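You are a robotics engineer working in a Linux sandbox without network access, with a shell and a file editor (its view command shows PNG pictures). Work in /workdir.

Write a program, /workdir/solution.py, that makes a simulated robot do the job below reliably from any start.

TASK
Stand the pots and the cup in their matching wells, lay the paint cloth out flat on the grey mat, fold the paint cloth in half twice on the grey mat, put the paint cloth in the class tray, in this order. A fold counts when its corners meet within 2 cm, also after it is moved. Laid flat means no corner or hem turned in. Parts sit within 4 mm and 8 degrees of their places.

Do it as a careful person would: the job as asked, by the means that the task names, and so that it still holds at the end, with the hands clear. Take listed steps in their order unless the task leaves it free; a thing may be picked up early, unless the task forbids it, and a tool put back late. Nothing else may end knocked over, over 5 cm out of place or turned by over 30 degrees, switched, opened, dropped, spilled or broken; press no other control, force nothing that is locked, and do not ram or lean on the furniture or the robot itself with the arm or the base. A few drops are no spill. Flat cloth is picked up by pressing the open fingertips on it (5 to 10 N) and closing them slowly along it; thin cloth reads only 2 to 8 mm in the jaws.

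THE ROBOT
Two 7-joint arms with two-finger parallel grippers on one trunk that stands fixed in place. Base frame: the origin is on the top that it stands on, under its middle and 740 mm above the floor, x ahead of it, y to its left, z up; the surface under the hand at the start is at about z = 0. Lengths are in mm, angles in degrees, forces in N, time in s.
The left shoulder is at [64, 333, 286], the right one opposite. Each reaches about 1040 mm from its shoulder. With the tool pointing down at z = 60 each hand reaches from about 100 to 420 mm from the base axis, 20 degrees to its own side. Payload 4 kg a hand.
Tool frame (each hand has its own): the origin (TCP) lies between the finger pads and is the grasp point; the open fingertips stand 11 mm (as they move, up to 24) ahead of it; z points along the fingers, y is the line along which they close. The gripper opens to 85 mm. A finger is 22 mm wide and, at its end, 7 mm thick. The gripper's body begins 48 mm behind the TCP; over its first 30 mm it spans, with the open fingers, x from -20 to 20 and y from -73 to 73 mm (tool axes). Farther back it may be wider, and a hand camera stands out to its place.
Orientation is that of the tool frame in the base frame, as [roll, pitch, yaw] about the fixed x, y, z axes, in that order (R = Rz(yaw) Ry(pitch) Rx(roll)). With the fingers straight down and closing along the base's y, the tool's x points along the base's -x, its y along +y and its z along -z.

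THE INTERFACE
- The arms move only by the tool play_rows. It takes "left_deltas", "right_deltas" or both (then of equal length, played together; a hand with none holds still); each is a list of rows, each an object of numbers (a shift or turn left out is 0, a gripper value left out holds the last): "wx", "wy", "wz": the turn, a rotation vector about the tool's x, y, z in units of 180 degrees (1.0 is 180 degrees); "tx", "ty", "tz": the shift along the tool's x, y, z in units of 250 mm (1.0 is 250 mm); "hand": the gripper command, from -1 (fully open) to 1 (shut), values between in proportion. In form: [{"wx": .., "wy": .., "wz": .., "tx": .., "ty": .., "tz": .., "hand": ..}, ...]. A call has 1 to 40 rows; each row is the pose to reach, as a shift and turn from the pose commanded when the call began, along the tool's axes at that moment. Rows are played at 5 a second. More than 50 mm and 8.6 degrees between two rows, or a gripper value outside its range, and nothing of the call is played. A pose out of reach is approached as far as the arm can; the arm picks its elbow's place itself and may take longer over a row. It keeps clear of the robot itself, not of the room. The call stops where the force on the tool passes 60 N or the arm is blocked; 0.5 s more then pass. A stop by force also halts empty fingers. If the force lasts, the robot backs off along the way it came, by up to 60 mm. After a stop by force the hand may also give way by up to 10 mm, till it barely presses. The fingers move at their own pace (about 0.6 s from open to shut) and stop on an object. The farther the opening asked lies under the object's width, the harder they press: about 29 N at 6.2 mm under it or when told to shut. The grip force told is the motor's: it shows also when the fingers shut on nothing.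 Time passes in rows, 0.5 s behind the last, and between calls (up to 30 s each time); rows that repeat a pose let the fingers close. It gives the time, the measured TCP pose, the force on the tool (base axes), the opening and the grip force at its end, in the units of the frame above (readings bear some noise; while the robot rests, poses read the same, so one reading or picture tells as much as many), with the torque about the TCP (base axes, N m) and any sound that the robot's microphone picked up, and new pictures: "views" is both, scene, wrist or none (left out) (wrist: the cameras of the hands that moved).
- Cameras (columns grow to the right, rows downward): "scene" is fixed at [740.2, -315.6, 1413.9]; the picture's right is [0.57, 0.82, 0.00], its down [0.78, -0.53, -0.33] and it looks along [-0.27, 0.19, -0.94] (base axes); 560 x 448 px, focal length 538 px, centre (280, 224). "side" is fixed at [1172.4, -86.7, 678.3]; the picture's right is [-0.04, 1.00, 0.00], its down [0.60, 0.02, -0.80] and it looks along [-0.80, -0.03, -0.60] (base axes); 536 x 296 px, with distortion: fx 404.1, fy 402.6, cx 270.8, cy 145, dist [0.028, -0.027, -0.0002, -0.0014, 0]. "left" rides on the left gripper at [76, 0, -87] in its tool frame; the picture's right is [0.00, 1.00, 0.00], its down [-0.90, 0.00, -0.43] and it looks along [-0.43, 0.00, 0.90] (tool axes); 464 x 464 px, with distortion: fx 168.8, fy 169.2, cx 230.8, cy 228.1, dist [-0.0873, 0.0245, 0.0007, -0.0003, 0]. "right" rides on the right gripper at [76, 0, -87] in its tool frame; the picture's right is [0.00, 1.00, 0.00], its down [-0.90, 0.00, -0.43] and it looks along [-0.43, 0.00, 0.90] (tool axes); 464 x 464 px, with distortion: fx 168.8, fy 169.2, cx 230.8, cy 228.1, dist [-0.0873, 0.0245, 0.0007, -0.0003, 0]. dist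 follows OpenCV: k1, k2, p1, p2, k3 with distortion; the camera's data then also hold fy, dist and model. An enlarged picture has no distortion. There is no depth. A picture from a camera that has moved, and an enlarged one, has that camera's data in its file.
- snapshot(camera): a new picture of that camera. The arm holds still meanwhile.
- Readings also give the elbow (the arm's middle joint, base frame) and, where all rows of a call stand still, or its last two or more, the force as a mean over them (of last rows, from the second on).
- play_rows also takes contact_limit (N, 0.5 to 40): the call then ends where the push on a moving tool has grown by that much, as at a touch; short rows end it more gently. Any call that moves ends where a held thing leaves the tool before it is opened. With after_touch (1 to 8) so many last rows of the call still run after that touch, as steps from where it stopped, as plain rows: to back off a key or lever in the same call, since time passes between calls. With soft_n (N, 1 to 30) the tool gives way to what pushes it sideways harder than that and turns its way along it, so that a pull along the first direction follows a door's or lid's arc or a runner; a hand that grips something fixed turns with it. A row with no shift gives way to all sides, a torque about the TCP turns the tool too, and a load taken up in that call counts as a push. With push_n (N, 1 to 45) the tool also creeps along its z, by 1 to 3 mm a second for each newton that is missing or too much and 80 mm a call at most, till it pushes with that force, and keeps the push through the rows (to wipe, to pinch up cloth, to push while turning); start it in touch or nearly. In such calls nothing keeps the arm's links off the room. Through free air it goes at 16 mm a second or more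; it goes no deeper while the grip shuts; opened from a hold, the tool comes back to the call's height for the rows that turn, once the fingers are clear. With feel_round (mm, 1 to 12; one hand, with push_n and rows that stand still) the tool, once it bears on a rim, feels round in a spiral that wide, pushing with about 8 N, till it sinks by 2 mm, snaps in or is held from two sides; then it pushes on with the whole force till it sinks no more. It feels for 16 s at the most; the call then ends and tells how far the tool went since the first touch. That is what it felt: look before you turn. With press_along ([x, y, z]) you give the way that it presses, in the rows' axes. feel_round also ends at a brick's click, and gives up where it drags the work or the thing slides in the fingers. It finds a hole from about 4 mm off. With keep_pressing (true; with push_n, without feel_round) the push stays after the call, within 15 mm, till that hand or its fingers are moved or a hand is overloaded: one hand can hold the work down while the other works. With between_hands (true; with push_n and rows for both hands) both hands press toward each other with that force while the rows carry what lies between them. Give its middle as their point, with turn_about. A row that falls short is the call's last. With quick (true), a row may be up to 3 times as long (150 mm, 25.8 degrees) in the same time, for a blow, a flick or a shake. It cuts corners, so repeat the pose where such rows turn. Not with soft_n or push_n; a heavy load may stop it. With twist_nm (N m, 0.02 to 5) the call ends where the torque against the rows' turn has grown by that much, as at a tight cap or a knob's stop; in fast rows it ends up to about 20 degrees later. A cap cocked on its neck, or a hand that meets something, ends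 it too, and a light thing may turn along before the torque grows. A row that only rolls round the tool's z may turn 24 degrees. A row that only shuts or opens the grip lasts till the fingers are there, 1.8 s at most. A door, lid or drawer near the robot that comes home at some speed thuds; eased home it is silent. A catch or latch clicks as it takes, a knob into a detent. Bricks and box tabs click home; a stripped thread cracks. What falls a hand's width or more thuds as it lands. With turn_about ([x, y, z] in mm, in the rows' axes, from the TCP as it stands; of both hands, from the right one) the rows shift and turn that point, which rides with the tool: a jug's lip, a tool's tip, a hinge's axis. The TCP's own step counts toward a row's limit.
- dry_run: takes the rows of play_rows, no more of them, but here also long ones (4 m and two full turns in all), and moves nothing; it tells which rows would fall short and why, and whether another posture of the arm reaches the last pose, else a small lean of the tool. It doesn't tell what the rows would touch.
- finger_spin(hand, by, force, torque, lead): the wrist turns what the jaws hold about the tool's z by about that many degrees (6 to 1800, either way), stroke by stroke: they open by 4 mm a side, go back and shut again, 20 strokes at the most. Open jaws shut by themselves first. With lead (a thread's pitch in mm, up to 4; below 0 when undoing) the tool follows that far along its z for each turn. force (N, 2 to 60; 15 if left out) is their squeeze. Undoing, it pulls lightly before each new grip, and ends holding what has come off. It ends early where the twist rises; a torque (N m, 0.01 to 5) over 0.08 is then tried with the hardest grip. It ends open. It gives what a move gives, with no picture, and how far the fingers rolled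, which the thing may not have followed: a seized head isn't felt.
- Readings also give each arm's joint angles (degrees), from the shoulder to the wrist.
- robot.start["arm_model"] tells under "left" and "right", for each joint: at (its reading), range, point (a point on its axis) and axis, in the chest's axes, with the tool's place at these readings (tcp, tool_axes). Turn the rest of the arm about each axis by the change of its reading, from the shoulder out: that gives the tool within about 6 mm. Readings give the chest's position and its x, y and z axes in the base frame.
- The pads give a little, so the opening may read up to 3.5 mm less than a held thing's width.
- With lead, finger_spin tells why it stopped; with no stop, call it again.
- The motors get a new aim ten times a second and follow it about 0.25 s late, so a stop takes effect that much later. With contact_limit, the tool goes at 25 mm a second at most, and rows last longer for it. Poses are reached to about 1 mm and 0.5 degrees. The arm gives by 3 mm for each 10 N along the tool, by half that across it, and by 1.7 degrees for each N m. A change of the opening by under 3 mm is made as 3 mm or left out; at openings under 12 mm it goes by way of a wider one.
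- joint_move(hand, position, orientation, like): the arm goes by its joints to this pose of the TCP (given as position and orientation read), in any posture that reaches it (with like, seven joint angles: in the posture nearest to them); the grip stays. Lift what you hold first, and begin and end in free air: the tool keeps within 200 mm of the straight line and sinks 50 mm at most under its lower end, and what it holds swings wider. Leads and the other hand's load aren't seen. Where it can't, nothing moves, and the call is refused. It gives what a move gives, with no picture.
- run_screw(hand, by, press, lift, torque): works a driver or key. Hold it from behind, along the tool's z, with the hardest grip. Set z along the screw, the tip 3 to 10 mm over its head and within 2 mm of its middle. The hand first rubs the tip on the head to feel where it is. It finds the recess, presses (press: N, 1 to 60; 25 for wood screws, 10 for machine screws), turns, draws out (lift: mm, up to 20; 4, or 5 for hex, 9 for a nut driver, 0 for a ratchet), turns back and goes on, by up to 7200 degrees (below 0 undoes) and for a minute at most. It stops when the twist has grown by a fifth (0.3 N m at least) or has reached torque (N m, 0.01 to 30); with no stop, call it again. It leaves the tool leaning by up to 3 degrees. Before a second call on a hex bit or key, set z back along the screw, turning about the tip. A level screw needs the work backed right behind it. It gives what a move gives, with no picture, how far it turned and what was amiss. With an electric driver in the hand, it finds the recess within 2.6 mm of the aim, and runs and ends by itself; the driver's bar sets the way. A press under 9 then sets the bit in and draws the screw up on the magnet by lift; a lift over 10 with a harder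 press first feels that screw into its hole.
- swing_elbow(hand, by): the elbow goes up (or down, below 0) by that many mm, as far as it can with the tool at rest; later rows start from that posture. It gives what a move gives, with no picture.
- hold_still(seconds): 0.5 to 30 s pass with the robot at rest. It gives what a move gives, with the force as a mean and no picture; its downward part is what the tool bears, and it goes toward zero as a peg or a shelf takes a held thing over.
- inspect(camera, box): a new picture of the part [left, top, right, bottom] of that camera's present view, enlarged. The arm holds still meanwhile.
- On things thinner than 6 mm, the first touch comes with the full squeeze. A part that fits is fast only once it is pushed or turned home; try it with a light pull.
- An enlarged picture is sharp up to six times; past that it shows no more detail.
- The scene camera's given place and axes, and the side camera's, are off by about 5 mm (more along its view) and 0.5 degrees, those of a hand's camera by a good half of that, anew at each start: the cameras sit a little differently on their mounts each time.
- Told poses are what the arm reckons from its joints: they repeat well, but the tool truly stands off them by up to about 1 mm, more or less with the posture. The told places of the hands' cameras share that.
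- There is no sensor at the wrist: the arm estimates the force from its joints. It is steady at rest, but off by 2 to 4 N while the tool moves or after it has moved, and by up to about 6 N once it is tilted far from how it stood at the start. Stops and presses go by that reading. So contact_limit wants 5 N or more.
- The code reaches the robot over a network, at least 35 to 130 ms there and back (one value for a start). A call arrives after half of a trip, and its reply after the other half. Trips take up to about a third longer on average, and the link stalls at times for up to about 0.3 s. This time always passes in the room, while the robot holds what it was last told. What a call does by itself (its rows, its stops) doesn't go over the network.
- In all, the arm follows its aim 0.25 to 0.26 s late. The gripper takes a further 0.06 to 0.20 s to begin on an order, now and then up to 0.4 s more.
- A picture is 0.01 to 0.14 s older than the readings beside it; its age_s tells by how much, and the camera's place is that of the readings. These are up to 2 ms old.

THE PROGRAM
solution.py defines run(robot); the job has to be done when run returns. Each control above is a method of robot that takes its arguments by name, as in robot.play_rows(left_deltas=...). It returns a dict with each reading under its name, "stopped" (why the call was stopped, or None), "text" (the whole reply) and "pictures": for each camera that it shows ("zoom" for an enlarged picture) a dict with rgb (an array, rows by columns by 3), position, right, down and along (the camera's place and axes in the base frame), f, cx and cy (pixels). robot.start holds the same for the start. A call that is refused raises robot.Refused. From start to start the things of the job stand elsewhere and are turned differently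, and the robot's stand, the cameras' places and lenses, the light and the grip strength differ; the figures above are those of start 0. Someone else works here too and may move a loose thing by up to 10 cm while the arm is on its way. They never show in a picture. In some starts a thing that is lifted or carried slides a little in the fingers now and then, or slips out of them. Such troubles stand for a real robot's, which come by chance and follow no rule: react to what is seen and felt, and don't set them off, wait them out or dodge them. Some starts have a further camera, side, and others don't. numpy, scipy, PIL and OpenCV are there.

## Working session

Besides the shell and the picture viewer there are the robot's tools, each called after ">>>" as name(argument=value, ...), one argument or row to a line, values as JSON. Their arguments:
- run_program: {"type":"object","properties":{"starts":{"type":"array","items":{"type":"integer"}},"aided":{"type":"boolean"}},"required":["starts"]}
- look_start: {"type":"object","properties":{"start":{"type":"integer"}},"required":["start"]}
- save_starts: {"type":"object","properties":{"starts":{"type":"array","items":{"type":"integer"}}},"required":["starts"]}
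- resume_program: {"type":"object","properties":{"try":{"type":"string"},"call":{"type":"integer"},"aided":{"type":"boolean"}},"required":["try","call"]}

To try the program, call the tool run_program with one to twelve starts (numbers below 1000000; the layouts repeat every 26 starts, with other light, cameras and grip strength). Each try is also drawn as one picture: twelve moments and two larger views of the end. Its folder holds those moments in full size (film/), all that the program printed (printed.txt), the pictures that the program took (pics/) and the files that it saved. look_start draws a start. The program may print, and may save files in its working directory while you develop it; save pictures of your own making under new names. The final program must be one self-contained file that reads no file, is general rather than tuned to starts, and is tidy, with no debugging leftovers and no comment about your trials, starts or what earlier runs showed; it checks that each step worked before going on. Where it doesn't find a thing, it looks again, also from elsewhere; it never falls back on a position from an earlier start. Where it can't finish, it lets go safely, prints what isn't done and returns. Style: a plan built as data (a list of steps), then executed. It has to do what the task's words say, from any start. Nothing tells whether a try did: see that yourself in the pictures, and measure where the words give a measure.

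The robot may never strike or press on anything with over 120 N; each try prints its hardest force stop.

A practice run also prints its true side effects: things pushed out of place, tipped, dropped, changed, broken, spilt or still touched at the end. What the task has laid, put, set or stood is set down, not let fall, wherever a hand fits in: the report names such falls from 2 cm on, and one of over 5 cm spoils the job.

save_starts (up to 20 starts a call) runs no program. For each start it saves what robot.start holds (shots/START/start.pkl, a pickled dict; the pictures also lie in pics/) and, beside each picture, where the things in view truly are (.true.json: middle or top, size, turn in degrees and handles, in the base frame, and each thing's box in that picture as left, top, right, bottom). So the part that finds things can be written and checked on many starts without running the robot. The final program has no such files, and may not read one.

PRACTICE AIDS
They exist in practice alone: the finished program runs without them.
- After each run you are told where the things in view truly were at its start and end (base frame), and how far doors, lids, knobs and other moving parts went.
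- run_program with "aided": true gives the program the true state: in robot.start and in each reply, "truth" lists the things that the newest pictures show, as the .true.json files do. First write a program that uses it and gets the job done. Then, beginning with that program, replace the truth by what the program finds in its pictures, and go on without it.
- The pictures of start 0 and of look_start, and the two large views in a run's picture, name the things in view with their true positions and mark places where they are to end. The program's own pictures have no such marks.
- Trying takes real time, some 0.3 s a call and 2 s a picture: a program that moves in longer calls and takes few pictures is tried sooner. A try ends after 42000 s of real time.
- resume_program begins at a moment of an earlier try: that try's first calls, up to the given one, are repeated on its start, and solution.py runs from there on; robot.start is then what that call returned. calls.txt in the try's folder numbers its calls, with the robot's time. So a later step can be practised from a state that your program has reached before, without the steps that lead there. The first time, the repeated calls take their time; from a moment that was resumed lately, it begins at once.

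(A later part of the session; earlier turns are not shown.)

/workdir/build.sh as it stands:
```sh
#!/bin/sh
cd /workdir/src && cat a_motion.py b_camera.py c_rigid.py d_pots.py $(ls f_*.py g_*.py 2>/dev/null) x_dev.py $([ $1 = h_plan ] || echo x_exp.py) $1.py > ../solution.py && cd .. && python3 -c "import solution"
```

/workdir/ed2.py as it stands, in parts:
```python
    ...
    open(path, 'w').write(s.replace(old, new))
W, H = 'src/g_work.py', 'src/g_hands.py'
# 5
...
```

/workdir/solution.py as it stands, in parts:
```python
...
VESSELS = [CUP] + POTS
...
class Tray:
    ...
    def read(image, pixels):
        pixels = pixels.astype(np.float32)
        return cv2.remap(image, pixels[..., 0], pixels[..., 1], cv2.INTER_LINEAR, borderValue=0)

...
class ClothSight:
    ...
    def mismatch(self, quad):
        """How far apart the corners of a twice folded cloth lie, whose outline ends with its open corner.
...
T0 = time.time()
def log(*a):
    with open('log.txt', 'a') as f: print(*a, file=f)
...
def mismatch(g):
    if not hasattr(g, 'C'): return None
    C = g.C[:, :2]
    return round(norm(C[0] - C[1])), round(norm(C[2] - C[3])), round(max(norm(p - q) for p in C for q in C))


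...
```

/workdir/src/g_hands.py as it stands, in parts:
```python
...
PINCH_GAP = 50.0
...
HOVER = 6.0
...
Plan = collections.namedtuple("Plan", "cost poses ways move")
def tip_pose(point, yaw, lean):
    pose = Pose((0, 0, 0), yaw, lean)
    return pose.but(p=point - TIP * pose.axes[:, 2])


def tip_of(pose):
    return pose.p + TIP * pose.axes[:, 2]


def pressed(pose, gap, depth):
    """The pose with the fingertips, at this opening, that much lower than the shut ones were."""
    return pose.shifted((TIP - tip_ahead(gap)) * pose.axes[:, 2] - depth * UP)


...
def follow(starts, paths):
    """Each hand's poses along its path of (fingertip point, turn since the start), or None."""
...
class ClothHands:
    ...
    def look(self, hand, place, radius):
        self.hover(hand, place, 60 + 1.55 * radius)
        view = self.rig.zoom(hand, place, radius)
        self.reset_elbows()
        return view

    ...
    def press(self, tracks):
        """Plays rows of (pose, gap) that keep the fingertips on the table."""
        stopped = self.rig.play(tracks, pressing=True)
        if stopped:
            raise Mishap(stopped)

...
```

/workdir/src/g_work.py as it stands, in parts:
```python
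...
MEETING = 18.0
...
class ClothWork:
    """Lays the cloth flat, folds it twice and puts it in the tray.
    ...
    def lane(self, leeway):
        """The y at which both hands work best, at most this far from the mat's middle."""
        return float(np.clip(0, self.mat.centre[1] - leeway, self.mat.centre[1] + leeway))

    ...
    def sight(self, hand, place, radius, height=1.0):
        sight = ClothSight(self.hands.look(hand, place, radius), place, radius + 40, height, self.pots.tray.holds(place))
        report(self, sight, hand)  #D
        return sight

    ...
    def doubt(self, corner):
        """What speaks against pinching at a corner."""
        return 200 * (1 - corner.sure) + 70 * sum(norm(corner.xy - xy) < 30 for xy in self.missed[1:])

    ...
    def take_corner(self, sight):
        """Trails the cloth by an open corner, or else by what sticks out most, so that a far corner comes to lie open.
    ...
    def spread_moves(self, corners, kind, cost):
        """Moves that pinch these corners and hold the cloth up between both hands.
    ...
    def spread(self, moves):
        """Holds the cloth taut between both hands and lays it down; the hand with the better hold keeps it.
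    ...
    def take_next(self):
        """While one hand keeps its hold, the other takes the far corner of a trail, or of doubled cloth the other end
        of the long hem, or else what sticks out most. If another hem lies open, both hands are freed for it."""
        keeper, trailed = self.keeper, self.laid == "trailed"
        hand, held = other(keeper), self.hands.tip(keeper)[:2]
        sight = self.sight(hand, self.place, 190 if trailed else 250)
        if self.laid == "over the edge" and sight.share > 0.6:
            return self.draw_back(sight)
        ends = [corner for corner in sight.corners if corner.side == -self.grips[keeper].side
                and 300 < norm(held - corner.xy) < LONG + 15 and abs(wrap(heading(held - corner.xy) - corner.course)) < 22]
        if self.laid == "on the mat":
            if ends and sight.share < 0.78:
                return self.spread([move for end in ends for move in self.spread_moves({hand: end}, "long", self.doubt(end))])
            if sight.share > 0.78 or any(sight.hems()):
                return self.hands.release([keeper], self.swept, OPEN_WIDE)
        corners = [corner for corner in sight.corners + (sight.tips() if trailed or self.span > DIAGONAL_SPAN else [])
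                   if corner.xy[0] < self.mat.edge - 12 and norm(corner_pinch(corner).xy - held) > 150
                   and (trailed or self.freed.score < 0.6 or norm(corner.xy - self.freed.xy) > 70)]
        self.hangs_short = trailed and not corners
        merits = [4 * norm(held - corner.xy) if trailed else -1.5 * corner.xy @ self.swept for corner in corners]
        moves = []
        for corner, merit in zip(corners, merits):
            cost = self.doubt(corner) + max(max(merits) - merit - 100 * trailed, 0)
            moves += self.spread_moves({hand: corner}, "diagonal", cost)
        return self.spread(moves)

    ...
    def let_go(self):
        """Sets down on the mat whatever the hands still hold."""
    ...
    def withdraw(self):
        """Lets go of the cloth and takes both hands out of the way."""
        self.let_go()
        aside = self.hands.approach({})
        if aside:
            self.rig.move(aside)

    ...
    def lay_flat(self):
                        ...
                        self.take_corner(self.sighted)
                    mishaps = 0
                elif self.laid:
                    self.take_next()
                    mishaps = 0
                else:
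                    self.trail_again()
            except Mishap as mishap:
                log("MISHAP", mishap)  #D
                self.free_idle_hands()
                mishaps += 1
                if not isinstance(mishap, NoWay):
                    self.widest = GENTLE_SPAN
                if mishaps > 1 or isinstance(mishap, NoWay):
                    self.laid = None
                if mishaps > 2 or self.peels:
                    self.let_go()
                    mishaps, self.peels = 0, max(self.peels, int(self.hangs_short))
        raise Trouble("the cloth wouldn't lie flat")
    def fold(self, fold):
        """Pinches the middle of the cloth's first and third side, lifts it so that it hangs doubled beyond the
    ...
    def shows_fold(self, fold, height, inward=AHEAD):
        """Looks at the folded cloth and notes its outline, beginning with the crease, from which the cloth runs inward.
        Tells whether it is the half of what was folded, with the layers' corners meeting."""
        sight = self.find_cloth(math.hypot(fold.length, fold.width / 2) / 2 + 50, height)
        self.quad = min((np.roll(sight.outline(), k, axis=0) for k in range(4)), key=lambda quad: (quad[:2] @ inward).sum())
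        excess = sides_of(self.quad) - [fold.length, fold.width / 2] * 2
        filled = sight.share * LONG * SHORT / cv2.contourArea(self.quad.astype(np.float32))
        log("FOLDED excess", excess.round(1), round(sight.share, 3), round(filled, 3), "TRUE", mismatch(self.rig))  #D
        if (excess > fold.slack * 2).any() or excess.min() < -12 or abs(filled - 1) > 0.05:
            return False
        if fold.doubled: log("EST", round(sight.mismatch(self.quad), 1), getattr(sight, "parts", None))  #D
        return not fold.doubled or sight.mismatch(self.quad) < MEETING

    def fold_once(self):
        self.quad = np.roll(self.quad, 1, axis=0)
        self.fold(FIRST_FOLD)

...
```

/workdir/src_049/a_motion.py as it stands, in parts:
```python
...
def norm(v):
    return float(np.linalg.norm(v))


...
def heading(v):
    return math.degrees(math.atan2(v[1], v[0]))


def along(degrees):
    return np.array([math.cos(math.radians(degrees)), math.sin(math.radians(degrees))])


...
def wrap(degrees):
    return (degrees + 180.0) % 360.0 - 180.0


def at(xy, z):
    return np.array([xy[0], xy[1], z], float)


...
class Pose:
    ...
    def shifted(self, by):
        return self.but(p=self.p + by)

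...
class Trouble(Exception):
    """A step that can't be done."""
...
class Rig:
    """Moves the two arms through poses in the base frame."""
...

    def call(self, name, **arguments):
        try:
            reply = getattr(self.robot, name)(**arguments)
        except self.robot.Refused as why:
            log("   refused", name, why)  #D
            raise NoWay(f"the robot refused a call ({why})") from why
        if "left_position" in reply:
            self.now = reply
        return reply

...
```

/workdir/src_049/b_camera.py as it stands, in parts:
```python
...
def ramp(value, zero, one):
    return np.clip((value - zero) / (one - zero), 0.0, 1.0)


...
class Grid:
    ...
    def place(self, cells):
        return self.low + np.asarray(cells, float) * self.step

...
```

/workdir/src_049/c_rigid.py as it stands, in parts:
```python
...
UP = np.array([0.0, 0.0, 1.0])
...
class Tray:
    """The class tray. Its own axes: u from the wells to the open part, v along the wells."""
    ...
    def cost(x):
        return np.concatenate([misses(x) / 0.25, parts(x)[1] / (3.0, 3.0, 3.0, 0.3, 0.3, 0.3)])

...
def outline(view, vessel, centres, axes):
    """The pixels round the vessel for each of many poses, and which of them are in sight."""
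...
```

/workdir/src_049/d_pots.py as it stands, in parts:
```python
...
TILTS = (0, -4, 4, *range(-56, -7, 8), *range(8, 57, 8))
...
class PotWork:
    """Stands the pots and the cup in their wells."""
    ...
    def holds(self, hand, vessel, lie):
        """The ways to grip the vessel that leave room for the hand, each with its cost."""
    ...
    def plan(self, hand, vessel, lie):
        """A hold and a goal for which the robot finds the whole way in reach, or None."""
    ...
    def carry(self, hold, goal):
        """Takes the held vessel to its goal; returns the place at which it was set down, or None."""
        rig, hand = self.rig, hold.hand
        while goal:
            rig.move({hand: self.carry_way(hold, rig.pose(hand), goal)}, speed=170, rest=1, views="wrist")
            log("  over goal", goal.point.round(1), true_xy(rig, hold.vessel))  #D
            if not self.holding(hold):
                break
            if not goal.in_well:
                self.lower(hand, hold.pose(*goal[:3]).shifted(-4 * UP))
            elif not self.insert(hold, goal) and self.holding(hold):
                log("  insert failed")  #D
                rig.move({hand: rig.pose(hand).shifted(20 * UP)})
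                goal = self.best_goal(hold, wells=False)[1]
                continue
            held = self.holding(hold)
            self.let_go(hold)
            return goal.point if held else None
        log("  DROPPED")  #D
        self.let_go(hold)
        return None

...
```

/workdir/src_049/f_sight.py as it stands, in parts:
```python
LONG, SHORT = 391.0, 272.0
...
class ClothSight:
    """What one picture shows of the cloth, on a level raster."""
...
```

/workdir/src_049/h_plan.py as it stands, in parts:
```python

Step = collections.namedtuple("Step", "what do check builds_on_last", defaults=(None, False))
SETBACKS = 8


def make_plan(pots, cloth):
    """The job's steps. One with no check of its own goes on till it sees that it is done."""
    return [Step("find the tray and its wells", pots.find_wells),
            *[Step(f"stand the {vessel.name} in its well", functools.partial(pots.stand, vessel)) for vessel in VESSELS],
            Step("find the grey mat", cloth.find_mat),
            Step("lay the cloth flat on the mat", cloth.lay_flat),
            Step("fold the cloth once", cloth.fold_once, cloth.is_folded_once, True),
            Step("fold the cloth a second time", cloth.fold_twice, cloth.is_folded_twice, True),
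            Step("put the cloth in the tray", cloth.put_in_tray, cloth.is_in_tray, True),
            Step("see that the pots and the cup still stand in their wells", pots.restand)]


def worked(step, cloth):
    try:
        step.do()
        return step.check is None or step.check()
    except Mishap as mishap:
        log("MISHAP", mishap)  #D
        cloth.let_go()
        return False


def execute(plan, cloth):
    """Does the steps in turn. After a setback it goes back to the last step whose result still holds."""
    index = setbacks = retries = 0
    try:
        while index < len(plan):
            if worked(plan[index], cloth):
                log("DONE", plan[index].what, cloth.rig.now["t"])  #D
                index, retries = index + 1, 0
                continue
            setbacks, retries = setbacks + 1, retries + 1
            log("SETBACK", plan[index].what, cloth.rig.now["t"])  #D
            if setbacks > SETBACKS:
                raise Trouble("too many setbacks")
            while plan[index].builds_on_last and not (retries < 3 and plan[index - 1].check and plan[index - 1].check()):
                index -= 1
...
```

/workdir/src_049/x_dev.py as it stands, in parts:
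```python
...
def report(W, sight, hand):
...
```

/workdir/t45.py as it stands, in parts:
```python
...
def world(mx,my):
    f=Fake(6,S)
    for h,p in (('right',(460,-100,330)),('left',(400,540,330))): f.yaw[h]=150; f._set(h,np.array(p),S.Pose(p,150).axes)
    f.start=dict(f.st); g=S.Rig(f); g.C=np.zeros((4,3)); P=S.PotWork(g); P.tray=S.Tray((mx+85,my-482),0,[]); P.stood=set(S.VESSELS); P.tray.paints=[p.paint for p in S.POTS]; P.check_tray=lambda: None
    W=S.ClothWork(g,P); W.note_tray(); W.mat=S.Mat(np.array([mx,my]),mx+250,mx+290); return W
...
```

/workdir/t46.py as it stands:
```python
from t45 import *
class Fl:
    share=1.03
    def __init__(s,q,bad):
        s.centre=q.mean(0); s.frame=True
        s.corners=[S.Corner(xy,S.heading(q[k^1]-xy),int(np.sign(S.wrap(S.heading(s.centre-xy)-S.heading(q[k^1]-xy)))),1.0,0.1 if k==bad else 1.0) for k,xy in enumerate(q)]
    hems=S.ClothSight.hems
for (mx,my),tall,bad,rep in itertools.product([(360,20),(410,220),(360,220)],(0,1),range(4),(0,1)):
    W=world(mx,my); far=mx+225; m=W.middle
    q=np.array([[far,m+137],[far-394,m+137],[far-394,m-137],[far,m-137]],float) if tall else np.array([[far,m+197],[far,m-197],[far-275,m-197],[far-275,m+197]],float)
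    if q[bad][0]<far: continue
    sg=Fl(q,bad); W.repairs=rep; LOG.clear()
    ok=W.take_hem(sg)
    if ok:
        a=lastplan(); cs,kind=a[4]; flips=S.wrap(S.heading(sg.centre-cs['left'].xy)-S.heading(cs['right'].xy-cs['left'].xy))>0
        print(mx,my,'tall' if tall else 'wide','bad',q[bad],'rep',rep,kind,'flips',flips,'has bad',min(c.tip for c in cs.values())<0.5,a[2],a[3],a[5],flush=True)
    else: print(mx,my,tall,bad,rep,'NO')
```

```bash
cd /workdir; python3 - <<'EOF'
def sub(path, old, new):
    s = open(path).read()
    assert s.count(old) == 1, (path, s.count(old), old)
    open(path, 'w').write(s.replace(old, new))
A, D, W, P = 'src/a_motion.py', 'src/d_pots.py', 'src/g_work.py', 'src/h_plan.py'
sub(A, '''    def call(self, name, **arguments):
''', '''    def say(self, text):
        print(f"{self.now['t']:6.1f} s  {text}")
        log("SAY", text)  #D

    def call(self, name, **arguments):
''')
sub(D, '''        log("  DROPPED")  #D
''', '''        rig.say(f"Setback: the {hold.vessel.name} left the fingers before it was set down")
''')
sub(W, '''                log("MISHAP", mishap)  #D
''', '''                log("MISHAP", mishap)  #D
                self.rig.say(f"Setback: {mishap}")
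''')
sub(W, '''        if (excess > fold.slack * 2).any() or excess.min() < -12 or abs(filled - 1) > 0.05:
            return False
        if fold.doubled: log("EST", round(sight.mismatch(self.quad), 1), getattr(sight, "parts", None))  #D
        return not fold.doubled or sight.mismatch(self.quad) < MEETING
''', '''        if (excess > fold.slack * 2).any() or excess.min() < -12 or abs(filled - 1) > 0.05:
            return False
        apart = sight.mismatch(self.quad) if fold.doubled else 0.0
        if fold.doubled: log("EST", round(apart, 1), getattr(sight, "parts", None))  #D
        if fold.doubled:
            self.rig.say(f"The cloth's four corners lie within {apart:.0f} mm")
        return apart < MEETING
''')
open(P, 'w').write('''

Step = collections.namedtuple("Step", "what do check builds_on_last", defaults=(None, False))
SETBACKS = 8


def make_plan(pots, cloth):
    """The job's steps. One with no check of its own goes on till it sees that it is done."""
    return [Step("find the tray and its wells", pots.find_wells),
            *[Step(f"stand the {vessel.name} in its well", functools.partial(pots.stand, vessel)) for vessel in VESSELS],
            Step("find the grey mat", cloth.find_mat),
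            Step("lay the cloth flat on the mat", cloth.lay_flat),
            Step("fold the cloth once", cloth.fold_once, cloth.is_folded_once, True),
            Step("fold the cloth a second time", cloth.fold_twice, cloth.is_folded_twice, True),
            Step("put the cloth in the tray", cloth.put_in_tray, cloth.is_in_tray, True),
            Step("see that the pots and the cup still stand in their wells", pots.restand)]


def attempt(step, cloth):
    """Does a step and checks it; tells whether it worked."""
    try:
        step.do()
        return step.check is None or step.check()
    except Mishap as mishap:
        log("MISHAP", mishap)  #D
        cloth.rig.say(f"Setback: {mishap}")
        cloth.let_go()
        return False


def execute(plan, cloth):
    """Does the steps in turn. After a setback it goes back to the last step whose result still holds."""
    index = setbacks = retries = 0
    try:
        while index < len(plan):
            if attempt(plan[index], cloth):
                log("DONE", plan[index].what, cloth.rig.now["t"])  #D
                cloth.rig.say(f"Done: {plan[index].what}")
                index, retries = index + 1, 0
                continue
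            cloth.rig.say(f"Failed: {plan[index].what}")
            log("SETBACK", plan[index].what, cloth.rig.now["t"])  #D
            setbacks, retries = setbacks + 1, retries + 1
            if setbacks > SETBACKS:
                raise Trouble("too many setbacks")
            while plan[index].builds_on_last and not (retries < 3 and plan[index - 1].check and plan[index - 1].check()):
                index -= 1
    except Exception as trouble:
        cloth.rig.say(f"Stopped: {trouble}. Not done: " + "; ".join(step.what for step in plan[index:]))
        import traceback; log("TROUBLE", traceback.format_exc())  #D


def run(robot):
    rig = Rig(robot)
    pots = PotWork(rig)
    cloth = ClothWork(rig, pots)
    execute(make_plan(pots, cloth), cloth)
    cloth.withdraw()
    log("END", rig.now["t"], round(time.time() - T0))  #D
''')
open('final.py', 'w').write('''import ast, collections, re, sys
HEAD = \'\'\'"""Stands the paint pots and the cup in their wells, lays the paint cloth flat on the grey mat, folds it twice and
puts it in the class tray.

The job is the list of steps in make_plan. Places are in the base frame, in mm; angles are in degrees."""

\'\'\'
PARTS = [('a_motion', 'Poses and motion'), ('b_camera', 'Pictures'), ('c_rigid', 'Seeing the tray, the pots and the cup'),
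         ('d_pots', 'Handling the pots and the cup'), ('f_sight', 'Seeing the cloth and the mat'),
         ('g_hands', 'Handling cloth'), ('g_work', 'Working the cloth'), ('h_plan', 'The plan')]
out = []
for name, title in PARTS:
    text = ''.join(l for l in open(f'src/{name}.py') if not l.rstrip().endswith('#D')).strip('\\n')
    mark = f'# ---- {title} ' + '-' * (112 - len(title)) + '\\n\\n'
    if name == 'a_motion':
        text = text.replace('\\nHANDS = ', '\\n\\n' + mark + 'HANDS = ', 1)
    else:
        text = mark + text
    out.append(text)
text = HEAD + '\\n\\n\\n'.join(out) + '\\n'
open(sys.argv[1] if len(sys.argv) > 1 else 'solution.py', 'w').write(text)
tree = ast.parse(text)
words = collections.Counter(re.findall(r'[A-Za-z_]\\w*', text))
defs = set()
for n in ast.walk(tree):
    if isinstance(n, (ast.FunctionDef, ast.ClassDef)): defs.add(n.name)
    if isinstance(n, ast.Name) and isinstance(n.ctx, ast.Store): defs.add(n.id)
    if isinstance(n, ast.Attribute) and isinstance(n.ctx, ast.Store): defs.add(n.attr)
    if isinstance(n, ast.arg): defs.add(n.arg)
loads = {n.id for n in ast.walk(tree) if isinstance(n, ast.Name) and isinstance(n.ctx, ast.Load)} | {n.attr for n in ast.walk(tree) if isinstance(n, ast.Attribute) and isinstance(n.ctx, ast.Load)}
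print('never read:', sorted(defs - loads))
import builtins
imports = {(a.asname or a.name) for n in ast.walk(tree) if isinstance(n, (ast.Import, ast.ImportFrom)) for a in n.names}
excs = {n.name for n in ast.walk(tree) if isinstance(n, ast.ExceptHandler)}
print('undefined:', sorted({n.id for n in ast.walk(tree) if isinstance(n, ast.Name) and isinstance(n.ctx, ast.Load)} - defs - imports - excs - set(dir(builtins))))
print('unused imports:', imports - loads)
for f in ast.walk(tree):
    if isinstance(f, ast.FunctionDef):
        st = {n.id for n in ast.walk(f) if isinstance(n, ast.Name) and isinstance(n.ctx, ast.Store)} | {a.arg for a in f.args.args}
        ld = {n.id for n in ast.walk(f) if isinstance(n, ast.Name) and isinstance(n.ctx, ast.Load)}
        if st - ld - {'_', 'self'}: print('unused in', f.name, st - ld - {'_', 'self'})
L = text.split('\\n'); print(len(L), 'lines; longest', max(map(len, L)), '; over 120:', sum(len(l) > 120 for l in L))
''')
EOF
python3 final.py /tmp/final_sol.py; awk 'length>120 {print FILENAME": "FNR": "length}' /tmp/final_sol.py | wc -l;  awk 'length>120' /tmp/final_sol.py
```

```text
never read: ['_', '__init__', 'run']
undefined: []
unused imports: set()
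2234 lines; longest 128 ; over 120: 19
19
            value += 0.25 * (read(paint, inner) + read(paint, (pixels + middle) / 2) - 2 * read(paint, pixels + 2 * normal))
        posts += [(*self.tray.place((u, v)), 15, Tray.TOP) for u in (-106, -90, -74) for v in np.linspace(-109, 109, 15)]
        for (yaw, slope), tilt, depth in itertools.product(turns, TILTS, (13, 17, 21, 24)[:4 if len(turns) == 2 else 3]):
            bare = np.maximum(ramp(hue, 0.8, 1.2), ramp(red + 0.04 * np.minimum(light, 0), 0.02, 0.055) * (from_print > 2.5))
        """The playable plan of least cost, or None. It is worth something if the wrists have room for the sequel too."""
                    plans.append(Plan(move.cost + strain + 60 * (follow(starts, move.sequel) is None), poses, ways, move))
            lacks = {hand: pinch.force - self.rig.now[hand + "_ft_force"][2] for hand, pinch in plan.move.pinches.items()}
        """Closes the fingers slowly, with their tips kept at these depths. The one on the side "toward" stands still."""
        self.press({hand: [(pressed(pose, gap, depths[hand]).shifted(at(toward * (PINCH_GAP - max(gap, 8)) / 2, 0)), gap)
        self.press({at_crease: [(crease.shifted(at(share * back, 20 * min(0.5 + 2 * share, 1))), None) for share in shares],
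                    at_hem: [(pressed(hem, PINCH_GAP, -HOVER).shifted(at(share * back, 0)), PINCH_GAP) for share in shares]})
        poses = {hand: tip_pose(tip_of(pose) + 4.5 * UP, pose.yaw, pose.lean - 6 * inward) for hand, pose in plan.poses.items()}
        sight = ClothSight(self.hands.look(hand, place, radius), place, radius + 40, height, self.pots.tray.holds(place))
                and 300 < norm(held - corner.xy) < LONG + 15 and abs(wrap(heading(held - corner.xy) - corner.course)) < 22]
                return self.spread([move for end in ends for move in self.spread_moves({hand: end}, "long", self.doubt(end))])
        self.quad = min((np.roll(sight.outline(), k, axis=0) for k in range(4)), key=lambda quad: (quad[:2] @ inward).sum())
            points = [at(start - 8 * inward, 25), at(start + (swerve - 25, -50), 42), at(start + (swerve - 15, -115), 55)]
            *[Step(f"stand the {vessel.name} in its well", functools.partial(pots.stand, vessel)) for vessel in VESSELS],
            while plan[index].builds_on_last and not (retries < 3 and plan[index - 1].check and plan[index - 1].check()):
```

```bash
cd /workdir; cat > ed3.py <<'EOF'
def sub(path, old, new):
    path = 'src/' + path + '.py'; s = open(path).read()
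    assert s.count(old) == 1, (path, s.count(old), old)
    open(path, 'w').write(s.replace(old, new))
sub('c_rigid', '''            value += 0.25 * (read(paint, inner) + read(paint, (pixels + middle) / 2) - 2 * read(paint, pixels + 2 * normal))
''', '''            inside = read(paint, inner) + read(paint, (pixels + middle) / 2)
            value += 0.25 * (inside - 2 * read(paint, pixels + 2 * normal))
''')
sub('d_pots', '''        posts += [(*self.tray.place((u, v)), 15, Tray.TOP) for u in (-106, -90, -74) for v in np.linspace(-109, 109, 15)]
''', '''        posts += [(*self.tray.place((u, v)), 15, Tray.TOP)
                  for u in (-106, -90, -74) for v in np.linspace(-109, 109, 15)]
''')
sub('d_pots', '''        for (yaw, slope), tilt, depth in itertools.product(turns, TILTS, (13, 17, 21, 24)[:4 if len(turns) == 2 else 3]):
''', '''        depths = (13, 17, 21, 24) if len(turns) == 2 else (13, 17, 21)
        for (yaw, slope), tilt, depth in itertools.product(turns, TILTS, depths):
''')
sub('f_sight', '''            bare = np.maximum(ramp(hue, 0.8, 1.2), ramp(red + 0.04 * np.minimum(light, 0), 0.02, 0.055) * (from_print > 2.5))
''', '''            wood = ramp(red + 0.04 * np.minimum(light, 0), 0.02, 0.055) * (from_print > 2.5)
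            bare = np.maximum(ramp(hue, 0.8, 1.2), wood)
''')
sub('g_hands', '''        """The playable plan of least cost, or None. It is worth something if the wrists have room for the sequel too."""
''', '''        """The playable plan of least cost, or None. Wrists that have no room for the move's sequel add to the cost."""
''')
sub('g_hands', '''                    plans.append(Plan(move.cost + strain + 60 * (follow(starts, move.sequel) is None), poses, ways, move))
''', '''                    cramped = follow(starts, move.sequel) is None
                    plans.append(Plan(move.cost + strain + 60 * cramped, poses, ways, move))
''')
sub('g_hands', '''            lacks = {hand: pinch.force - self.rig.now[hand + "_ft_force"][2] for hand, pinch in plan.move.pinches.items()}
''', '''            lacks = {hand: pinch.force - self.rig.now[hand + "_ft_force"][2]
                     for hand, pinch in plan.move.pinches.items()}
''')
sub('g_hands', '''        """Closes the fingers slowly, with their tips kept at these depths. The one on the side "toward" stands still."""
        gaps = (PINCH_GAP, PINCH_GAP, *np.linspace(PINCH_GAP, 13, 7)[1:], 0)
        self.held |= set(poses)
        self.press({hand: [(pressed(pose, gap, depths[hand]).shifted(at(toward * (PINCH_GAP - max(gap, 8)) / 2, 0)), gap)
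                           for gap in gaps] for hand, pose in poses.items()})
''', '''        """Closes the fingers slowly, with their tips kept at these depths; the one that lies toward stands still."""
        gaps = (PINCH_GAP, PINCH_GAP, *np.linspace(PINCH_GAP, 13, 7)[1:], 0)
        shifts = [at(toward * (PINCH_GAP - max(gap, 8)) / 2, 0) for gap in gaps]
        self.held |= set(poses)
        self.press({hand: [(pressed(pose, gap, depths[hand]).shifted(shift), gap) for gap, shift in zip(gaps, shifts)]
                    for hand, pose in poses.items()})
''')
sub('g_hands', '''        self.press({at_crease: [(crease.shifted(at(share * back, 20 * min(0.5 + 2 * share, 1))), None) for share in shares],
                    at_hem: [(pressed(hem, PINCH_GAP, -HOVER).shifted(at(share * back, 0)), PINCH_GAP) for share in shares]})
''', '''        drawing = [(crease.shifted(at(share * back, 20 * min(0.5 + 2 * share, 1))), None) for share in shares]
        hovering = [(pressed(hem, PINCH_GAP, -HOVER).shifted(at(share * back, 0)), PINCH_GAP) for share in shares]
        self.press({at_crease: drawing, at_hem: hovering})
''')
sub('g_hands', '''        poses = {hand: tip_pose(tip_of(pose) + 4.5 * UP, pose.yaw, pose.lean - 6 * inward) for hand, pose in plan.poses.items()}
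''', '''        poses = {hand: tip_pose(tip_of(pose) + 4.5 * UP, pose.yaw, pose.lean - 6 * inward)
                 for hand, pose in plan.poses.items()}
''')
sub('g_work', '''        sight = ClothSight(self.hands.look(hand, place, radius), place, radius + 40, height, self.pots.tray.holds(place))
        report(self, sight, hand)  #D
        return sight
''', '''        view = self.hands.look(hand, place, radius)
        sight = ClothSight(view, place, radius + 40, height, self.pots.tray.holds(place)); report(self, sight, hand); return sight  #D
        return ClothSight(view, place, radius + 40, height, self.pots.tray.holds(place))
''')
sub('g_work', '''        ends = [corner for corner in sight.corners if corner.side == -self.grips[keeper].side
                and 300 < norm(held - corner.xy) < LONG + 15 and abs(wrap(heading(held - corner.xy) - corner.course)) < 22]
''', '''        ends = [corner for corner in sight.corners
                if corner.side == -self.grips[keeper].side and 300 < norm(held - corner.xy) < LONG + 15
                and abs(wrap(heading(held - corner.xy) - corner.course)) < 22]
''')
sub('g_work', '''                return self.spread([move for end in ends for move in self.spread_moves({hand: end}, "long", self.doubt(end))])
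''', '''                return self.spread([move for end in ends
                                    for move in self.spread_moves({hand: end}, "long", self.doubt(end))])
''')
sub('g_work', '''        self.quad = min((np.roll(sight.outline(), k, axis=0) for k in range(4)), key=lambda quad: (quad[:2] @ inward).sum())
''', '''        outline = sight.outline()
        self.quad = min((np.roll(outline, k, axis=0) for k in range(4)), key=lambda quad: (quad[:2] @ inward).sum())
''')
sub('g_work', '''            points = [at(start - 8 * inward, 25), at(start + (swerve - 25, -50), 42), at(start + (swerve - 15, -115), 55)]
''', '''            points = [at(start - 8 * inward, 25), at(start + (swerve - 25, -50), 42),
                      at(start + (swerve - 15, -115), 55)]
''')
sub('h_plan', '''            *[Step(f"stand the {vessel.name} in its well", functools.partial(pots.stand, vessel)) for vessel in VESSELS],
''', '''            *[Step(f"stand the {vessel.name} in its well", functools.partial(pots.stand, vessel))
              for vessel in VESSELS],
''')
sub('h_plan', '''            while plan[index].builds_on_last and not (retries < 3 and plan[index - 1].check and plan[index - 1].check()):
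                index -= 1
''', '''            while plan[index].builds_on_last and not (retries < 3 and still_holds(plan[index - 1])):
                index -= 1
''')
sub('h_plan', '''def execute(plan, cloth):
''', '''def still_holds(step):
    try:
        return step.check is not None and step.check()
    except Mishap:
        return False


def execute(plan, cloth):
''')
EOF
python3 ed3.py; python3 final.py /tmp/final_sol.py; awk 'length>120' /tmp/final_sol.py; ./build.sh h_plan; python3 t45.py | cut -c1-150 | tail -3; python3 t46.py | cut -c1-150 | grep -c NO
```

```text
never read: ['_', '__init__', 'run']
undefined: []
unused imports: set()
2255 lines; longest 120 ; over 120: 0
410 220 keeper right side -1 swept 1.0 K [555. -41.] lean [0. 0.] peak [340. 264.] over the edge cost 28 9 {'left': (125, [-0.0, 0.0])} {'left': 90, '
410 220 keeper left side 1 swept 1.0 K [555. 391.] lean [ 0. -0.] peak [340.  86.] over the edge cost 20 9 {'right': (235, [-0.0, -0.0])} {'left': 270
410 220 keeper left side -1 swept -1.0 K [405. 391.] lean [-0. -0.] peak [620.  86.] over the edge cost 24 9 {'right': (305, [0.0, -0.0])} {'left': 27
0
```

```bash
cd /workdir; python3 final.py; cat > t55.py <<'EOF'
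from t45 import *
import glob, json
class St:
    share=0.27; corners=[]; frame=[]
    def __init__(s,c,a):
        g=np.mgrid[-98:98:3,-68:68:3].reshape(2,-1).T; s.p=c+g@np.array([S.along(a),S.along(a+90)]); s.middle=s.centre=np.array(c,float)
    def places(s,i=0): return s.p
    def tips(s): return []
for (mx,my),gap,where in itertools.product([(360,20),(410,220)],(5.0,2.0),('mat','tray')):
    S.Rig.gap=lambda s,h,g=gap: g
    W=world(mx,my); W.peels=3
    c=(mx+110,my-30) if where=='mat' else W.pots.tray.place(S.Tray.BAY)
    try:
        W.take_corner(St(c,3 if where=='mat' else 90)); print(mx,my,gap,where,'held',W.hands.held,'peels',W.peels,{h:round(W.grips[h].course+0) for h in W.grips},W.laid,W.place.round(),W.rig.now['t'])
    except S.Mishap as e: print(mx,my,gap,where,'FAIL',e)
for (mx,my),gap in itertools.product([(360,20),(410,220),(360,220),(410,20)],(2.0,5.0)):
    S.Rig.gap=lambda s,h,g=gap: g
    W=world(mx,my); m=W.middle; x=min(mx+222,510)-137
    W.quad=np.array([[x,m+197],[x,m-197],[x+137,m-197],[x+137,m+197]],float)
    ok=S.attempt(S.Step('f2',W.fold_twice),W); print(mx,my,gap,'fold2',ok,W.hands.held,W.peels,W.place.round(),W.rig.now['t'])
    W=world(mx,my); m=W.lane(120); x=min(mx+222,640)-197
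    for k in range(2):
        W.quad=np.array([[x,m+68],[x,m-68],[x+197,m-68],[x+197,m+68]],float)
        ok=S.attempt(S.Step('tray',W.put_in_tray),W); print('   tray',ok,W.hands.held,W.hands.pinning,W.rig.now['t'])
        if ok: break
EOF
python3 t55.py
```

```text
never read: ['_', '__init__', 'run']
undefined: []
unused imports: set()
2255 lines; longest 120 ; over 120: 0
360 20 5.0 mat held set() peels 2 {'right': -90} trailed [487. -38.] 22.2
360 20 5.0 tray held set() peels 2 {'right': 270} trailed [487. -38.] 25.2
360 20 2.0 mat held {'right'} peels 0 {'right': -90} trailed [487. -38.] 20.4
360 20 2.0 tray held {'right'} peels 0 {'right': 270} trailed [487. -38.] 23.4
410 220 5.0 mat held set() peels 2 {'left': 90} trailed [537. 138.] 24.0
410 220 5.0 tray held set() peels 2 {'left': 90} trailed [537. 138.] 27.2
410 220 2.0 mat held {'left'} peels 0 {'left': 90} trailed [537. 138.] 22.2
410 220 2.0 tray held {'left'} peels 0 {'left': 90} trailed [537. 138.] 25.4
  15.2 s  Setback: the lower layer stayed behind
360 20 2.0 fold2 False set() 0 [380.   0.] 28.4
  19.2 s  Setback: the fingers didn't take all layers
   tray False set() set() 21.0
   tray True set() set() 46.8
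360 20 5.0 fold2 True set() 3 [484.   0.] 29.0
   tray True set() set() 26.2
  14.4 s  Setback: the lower layer stayed behind
410 220 2.0 fold2 False set() 0 [430. 175.] 28.4
  19.0 s  Setback: the fingers didn't take all layers
   tray False set() set() 20.8
   tray True set() set() 46.4
410 220 5.0 fold2 True set() 3 [534. 100.] 28.6
   tray True set() set() 25.2
  14.4 s  Setback: the lower layer stayed behind
360 220 2.0 fold2 False set() 0 [380. 175.] 28.0
  19.2 s  Setback: the fingers didn't take all layers
   tray False set() set() 21.0
   tray True set() set() 46.8
360 220 5.0 fold2 True set() 3 [484. 100.] 28.4
   tray True set() set() 25.4
  15.2 s  Setback: the lower layer stayed behind
410 20 2.0 fold2 False set() 0 [430.   0.] 28.8
  19.2 s  Setback: the fingers didn't take all layers
   tray False set() set() 21.0
   tray True set() set() 46.8
410 20 5.0 fold2 True set() 3 [534.   0.] 29.2
   tray True set() set() 26.2
```

```bash
cd /workdir; cp -r src src_050; cp solution.py final_050.py
grep -n "#D\|log(\|peek\|truth" solution.py; sed -n 1,30p solution.py; tail -60 solution.py
```

```text
340:        return np.log(self.rgb + 20.0)
352:        r, g, b = np.log(rgb).transpose(2, 0, 1)
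353:        return r - g, b - g, g - np.float32(math.log(WOOD[1] + 6.0))
1157:        r, g, b = np.log(view.sample(cv2.GaussianBlur(view.rgb, (0, 0), 0.5), points) + 6.0).transpose(2, 0, 1)
"""Stands the paint pots and the cup in their wells, lays the paint cloth flat on the grey mat, folds it twice and
puts it in the class tray.

The job is the list of steps in make_plan. Places are in the base frame, in mm; angles are in degrees."""

import collections
import copy
import functools
import itertools
import math

import cv2
import numpy as np
from scipy import ndimage, optimize
from scipy.spatial.transform import Rotation


# ---- Poses and motion ------------------------------------------------------------------------------------------------

HANDS = ("left", "right")
SHOULDER = {"left": np.array([60.0, 330.0, 286.0]), "right": np.array([60.0, -330.0, 286.0])}
UPPER_ARM, FOREARM, WRIST_TO_TCP = 421.0, 314.0, 309.5
FINGERS_DOWN = np.diag([-1.0, 1.0, -1.0])
FULL_GAP = 85.0
ROWS_PER_S = 5


def norm(v):
    return float(np.linalg.norm(v))

Step = collections.namedtuple("Step", "what do check builds_on_last", defaults=(None, False))
SETBACKS = 8


def make_plan(pots, cloth):
    """The job's steps. One with no check of its own goes on till it sees that it is done."""
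    return [Step("find the tray and its wells", pots.find_wells),
            *[Step(f"stand the {vessel.name} in its well", functools.partial(pots.stand, vessel))
              for vessel in VESSELS],
            Step("find the grey mat", cloth.find_mat),
            Step("lay the cloth flat on the mat", cloth.lay_flat),
            Step("fold the cloth once", cloth.fold_once, cloth.is_folded_once, True),
            Step("fold the cloth a second time", cloth.fold_twice, cloth.is_folded_twice, True),
            Step("put the cloth in the tray", cloth.put_in_tray, cloth.is_in_tray, True),
            Step("see that the pots and the cup still stand in their wells", pots.restand)]


def attempt(step, cloth):
    """Does a step and checks it; tells whether it worked."""
    try:
        step.do()
        return step.check is None or step.check()
    except Mishap as mishap:
        cloth.rig.say(f"Setback: {mishap}")
        cloth.let_go()
        return False


def still_holds(step):
    try:
        return step.check is not None and step.check()
    except Mishap:
        return False


def execute(plan, cloth):
    """Does the steps in turn. After a setback it goes back to the last step whose result still holds."""
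    index = setbacks = retries = 0
    try:
        while index < len(plan):
            if attempt(plan[index], cloth):
                cloth.rig.say(f"Done: {plan[index].what}")
                index, retries = index + 1, 0
                continue
            cloth.rig.say(f"Failed: {plan[index].what}")
            setbacks, retries = setbacks + 1, retries + 1
            if setbacks > SETBACKS:
                raise Trouble("too many setbacks")
            while plan[index].builds_on_last and not (retries < 3 and still_holds(plan[index - 1])):
                index -= 1
    except Exception as trouble:
        cloth.rig.say(f"Stopped: {trouble}. Not done: " + "; ".join(step.what for step in plan[index:]))


def run(robot):
    rig = Rig(robot)
    pots = PotWork(rig)
    cloth = ClothWork(rig, pots)
    execute(make_plan(pots, cloth), cloth)
    cloth.withdraw()
```

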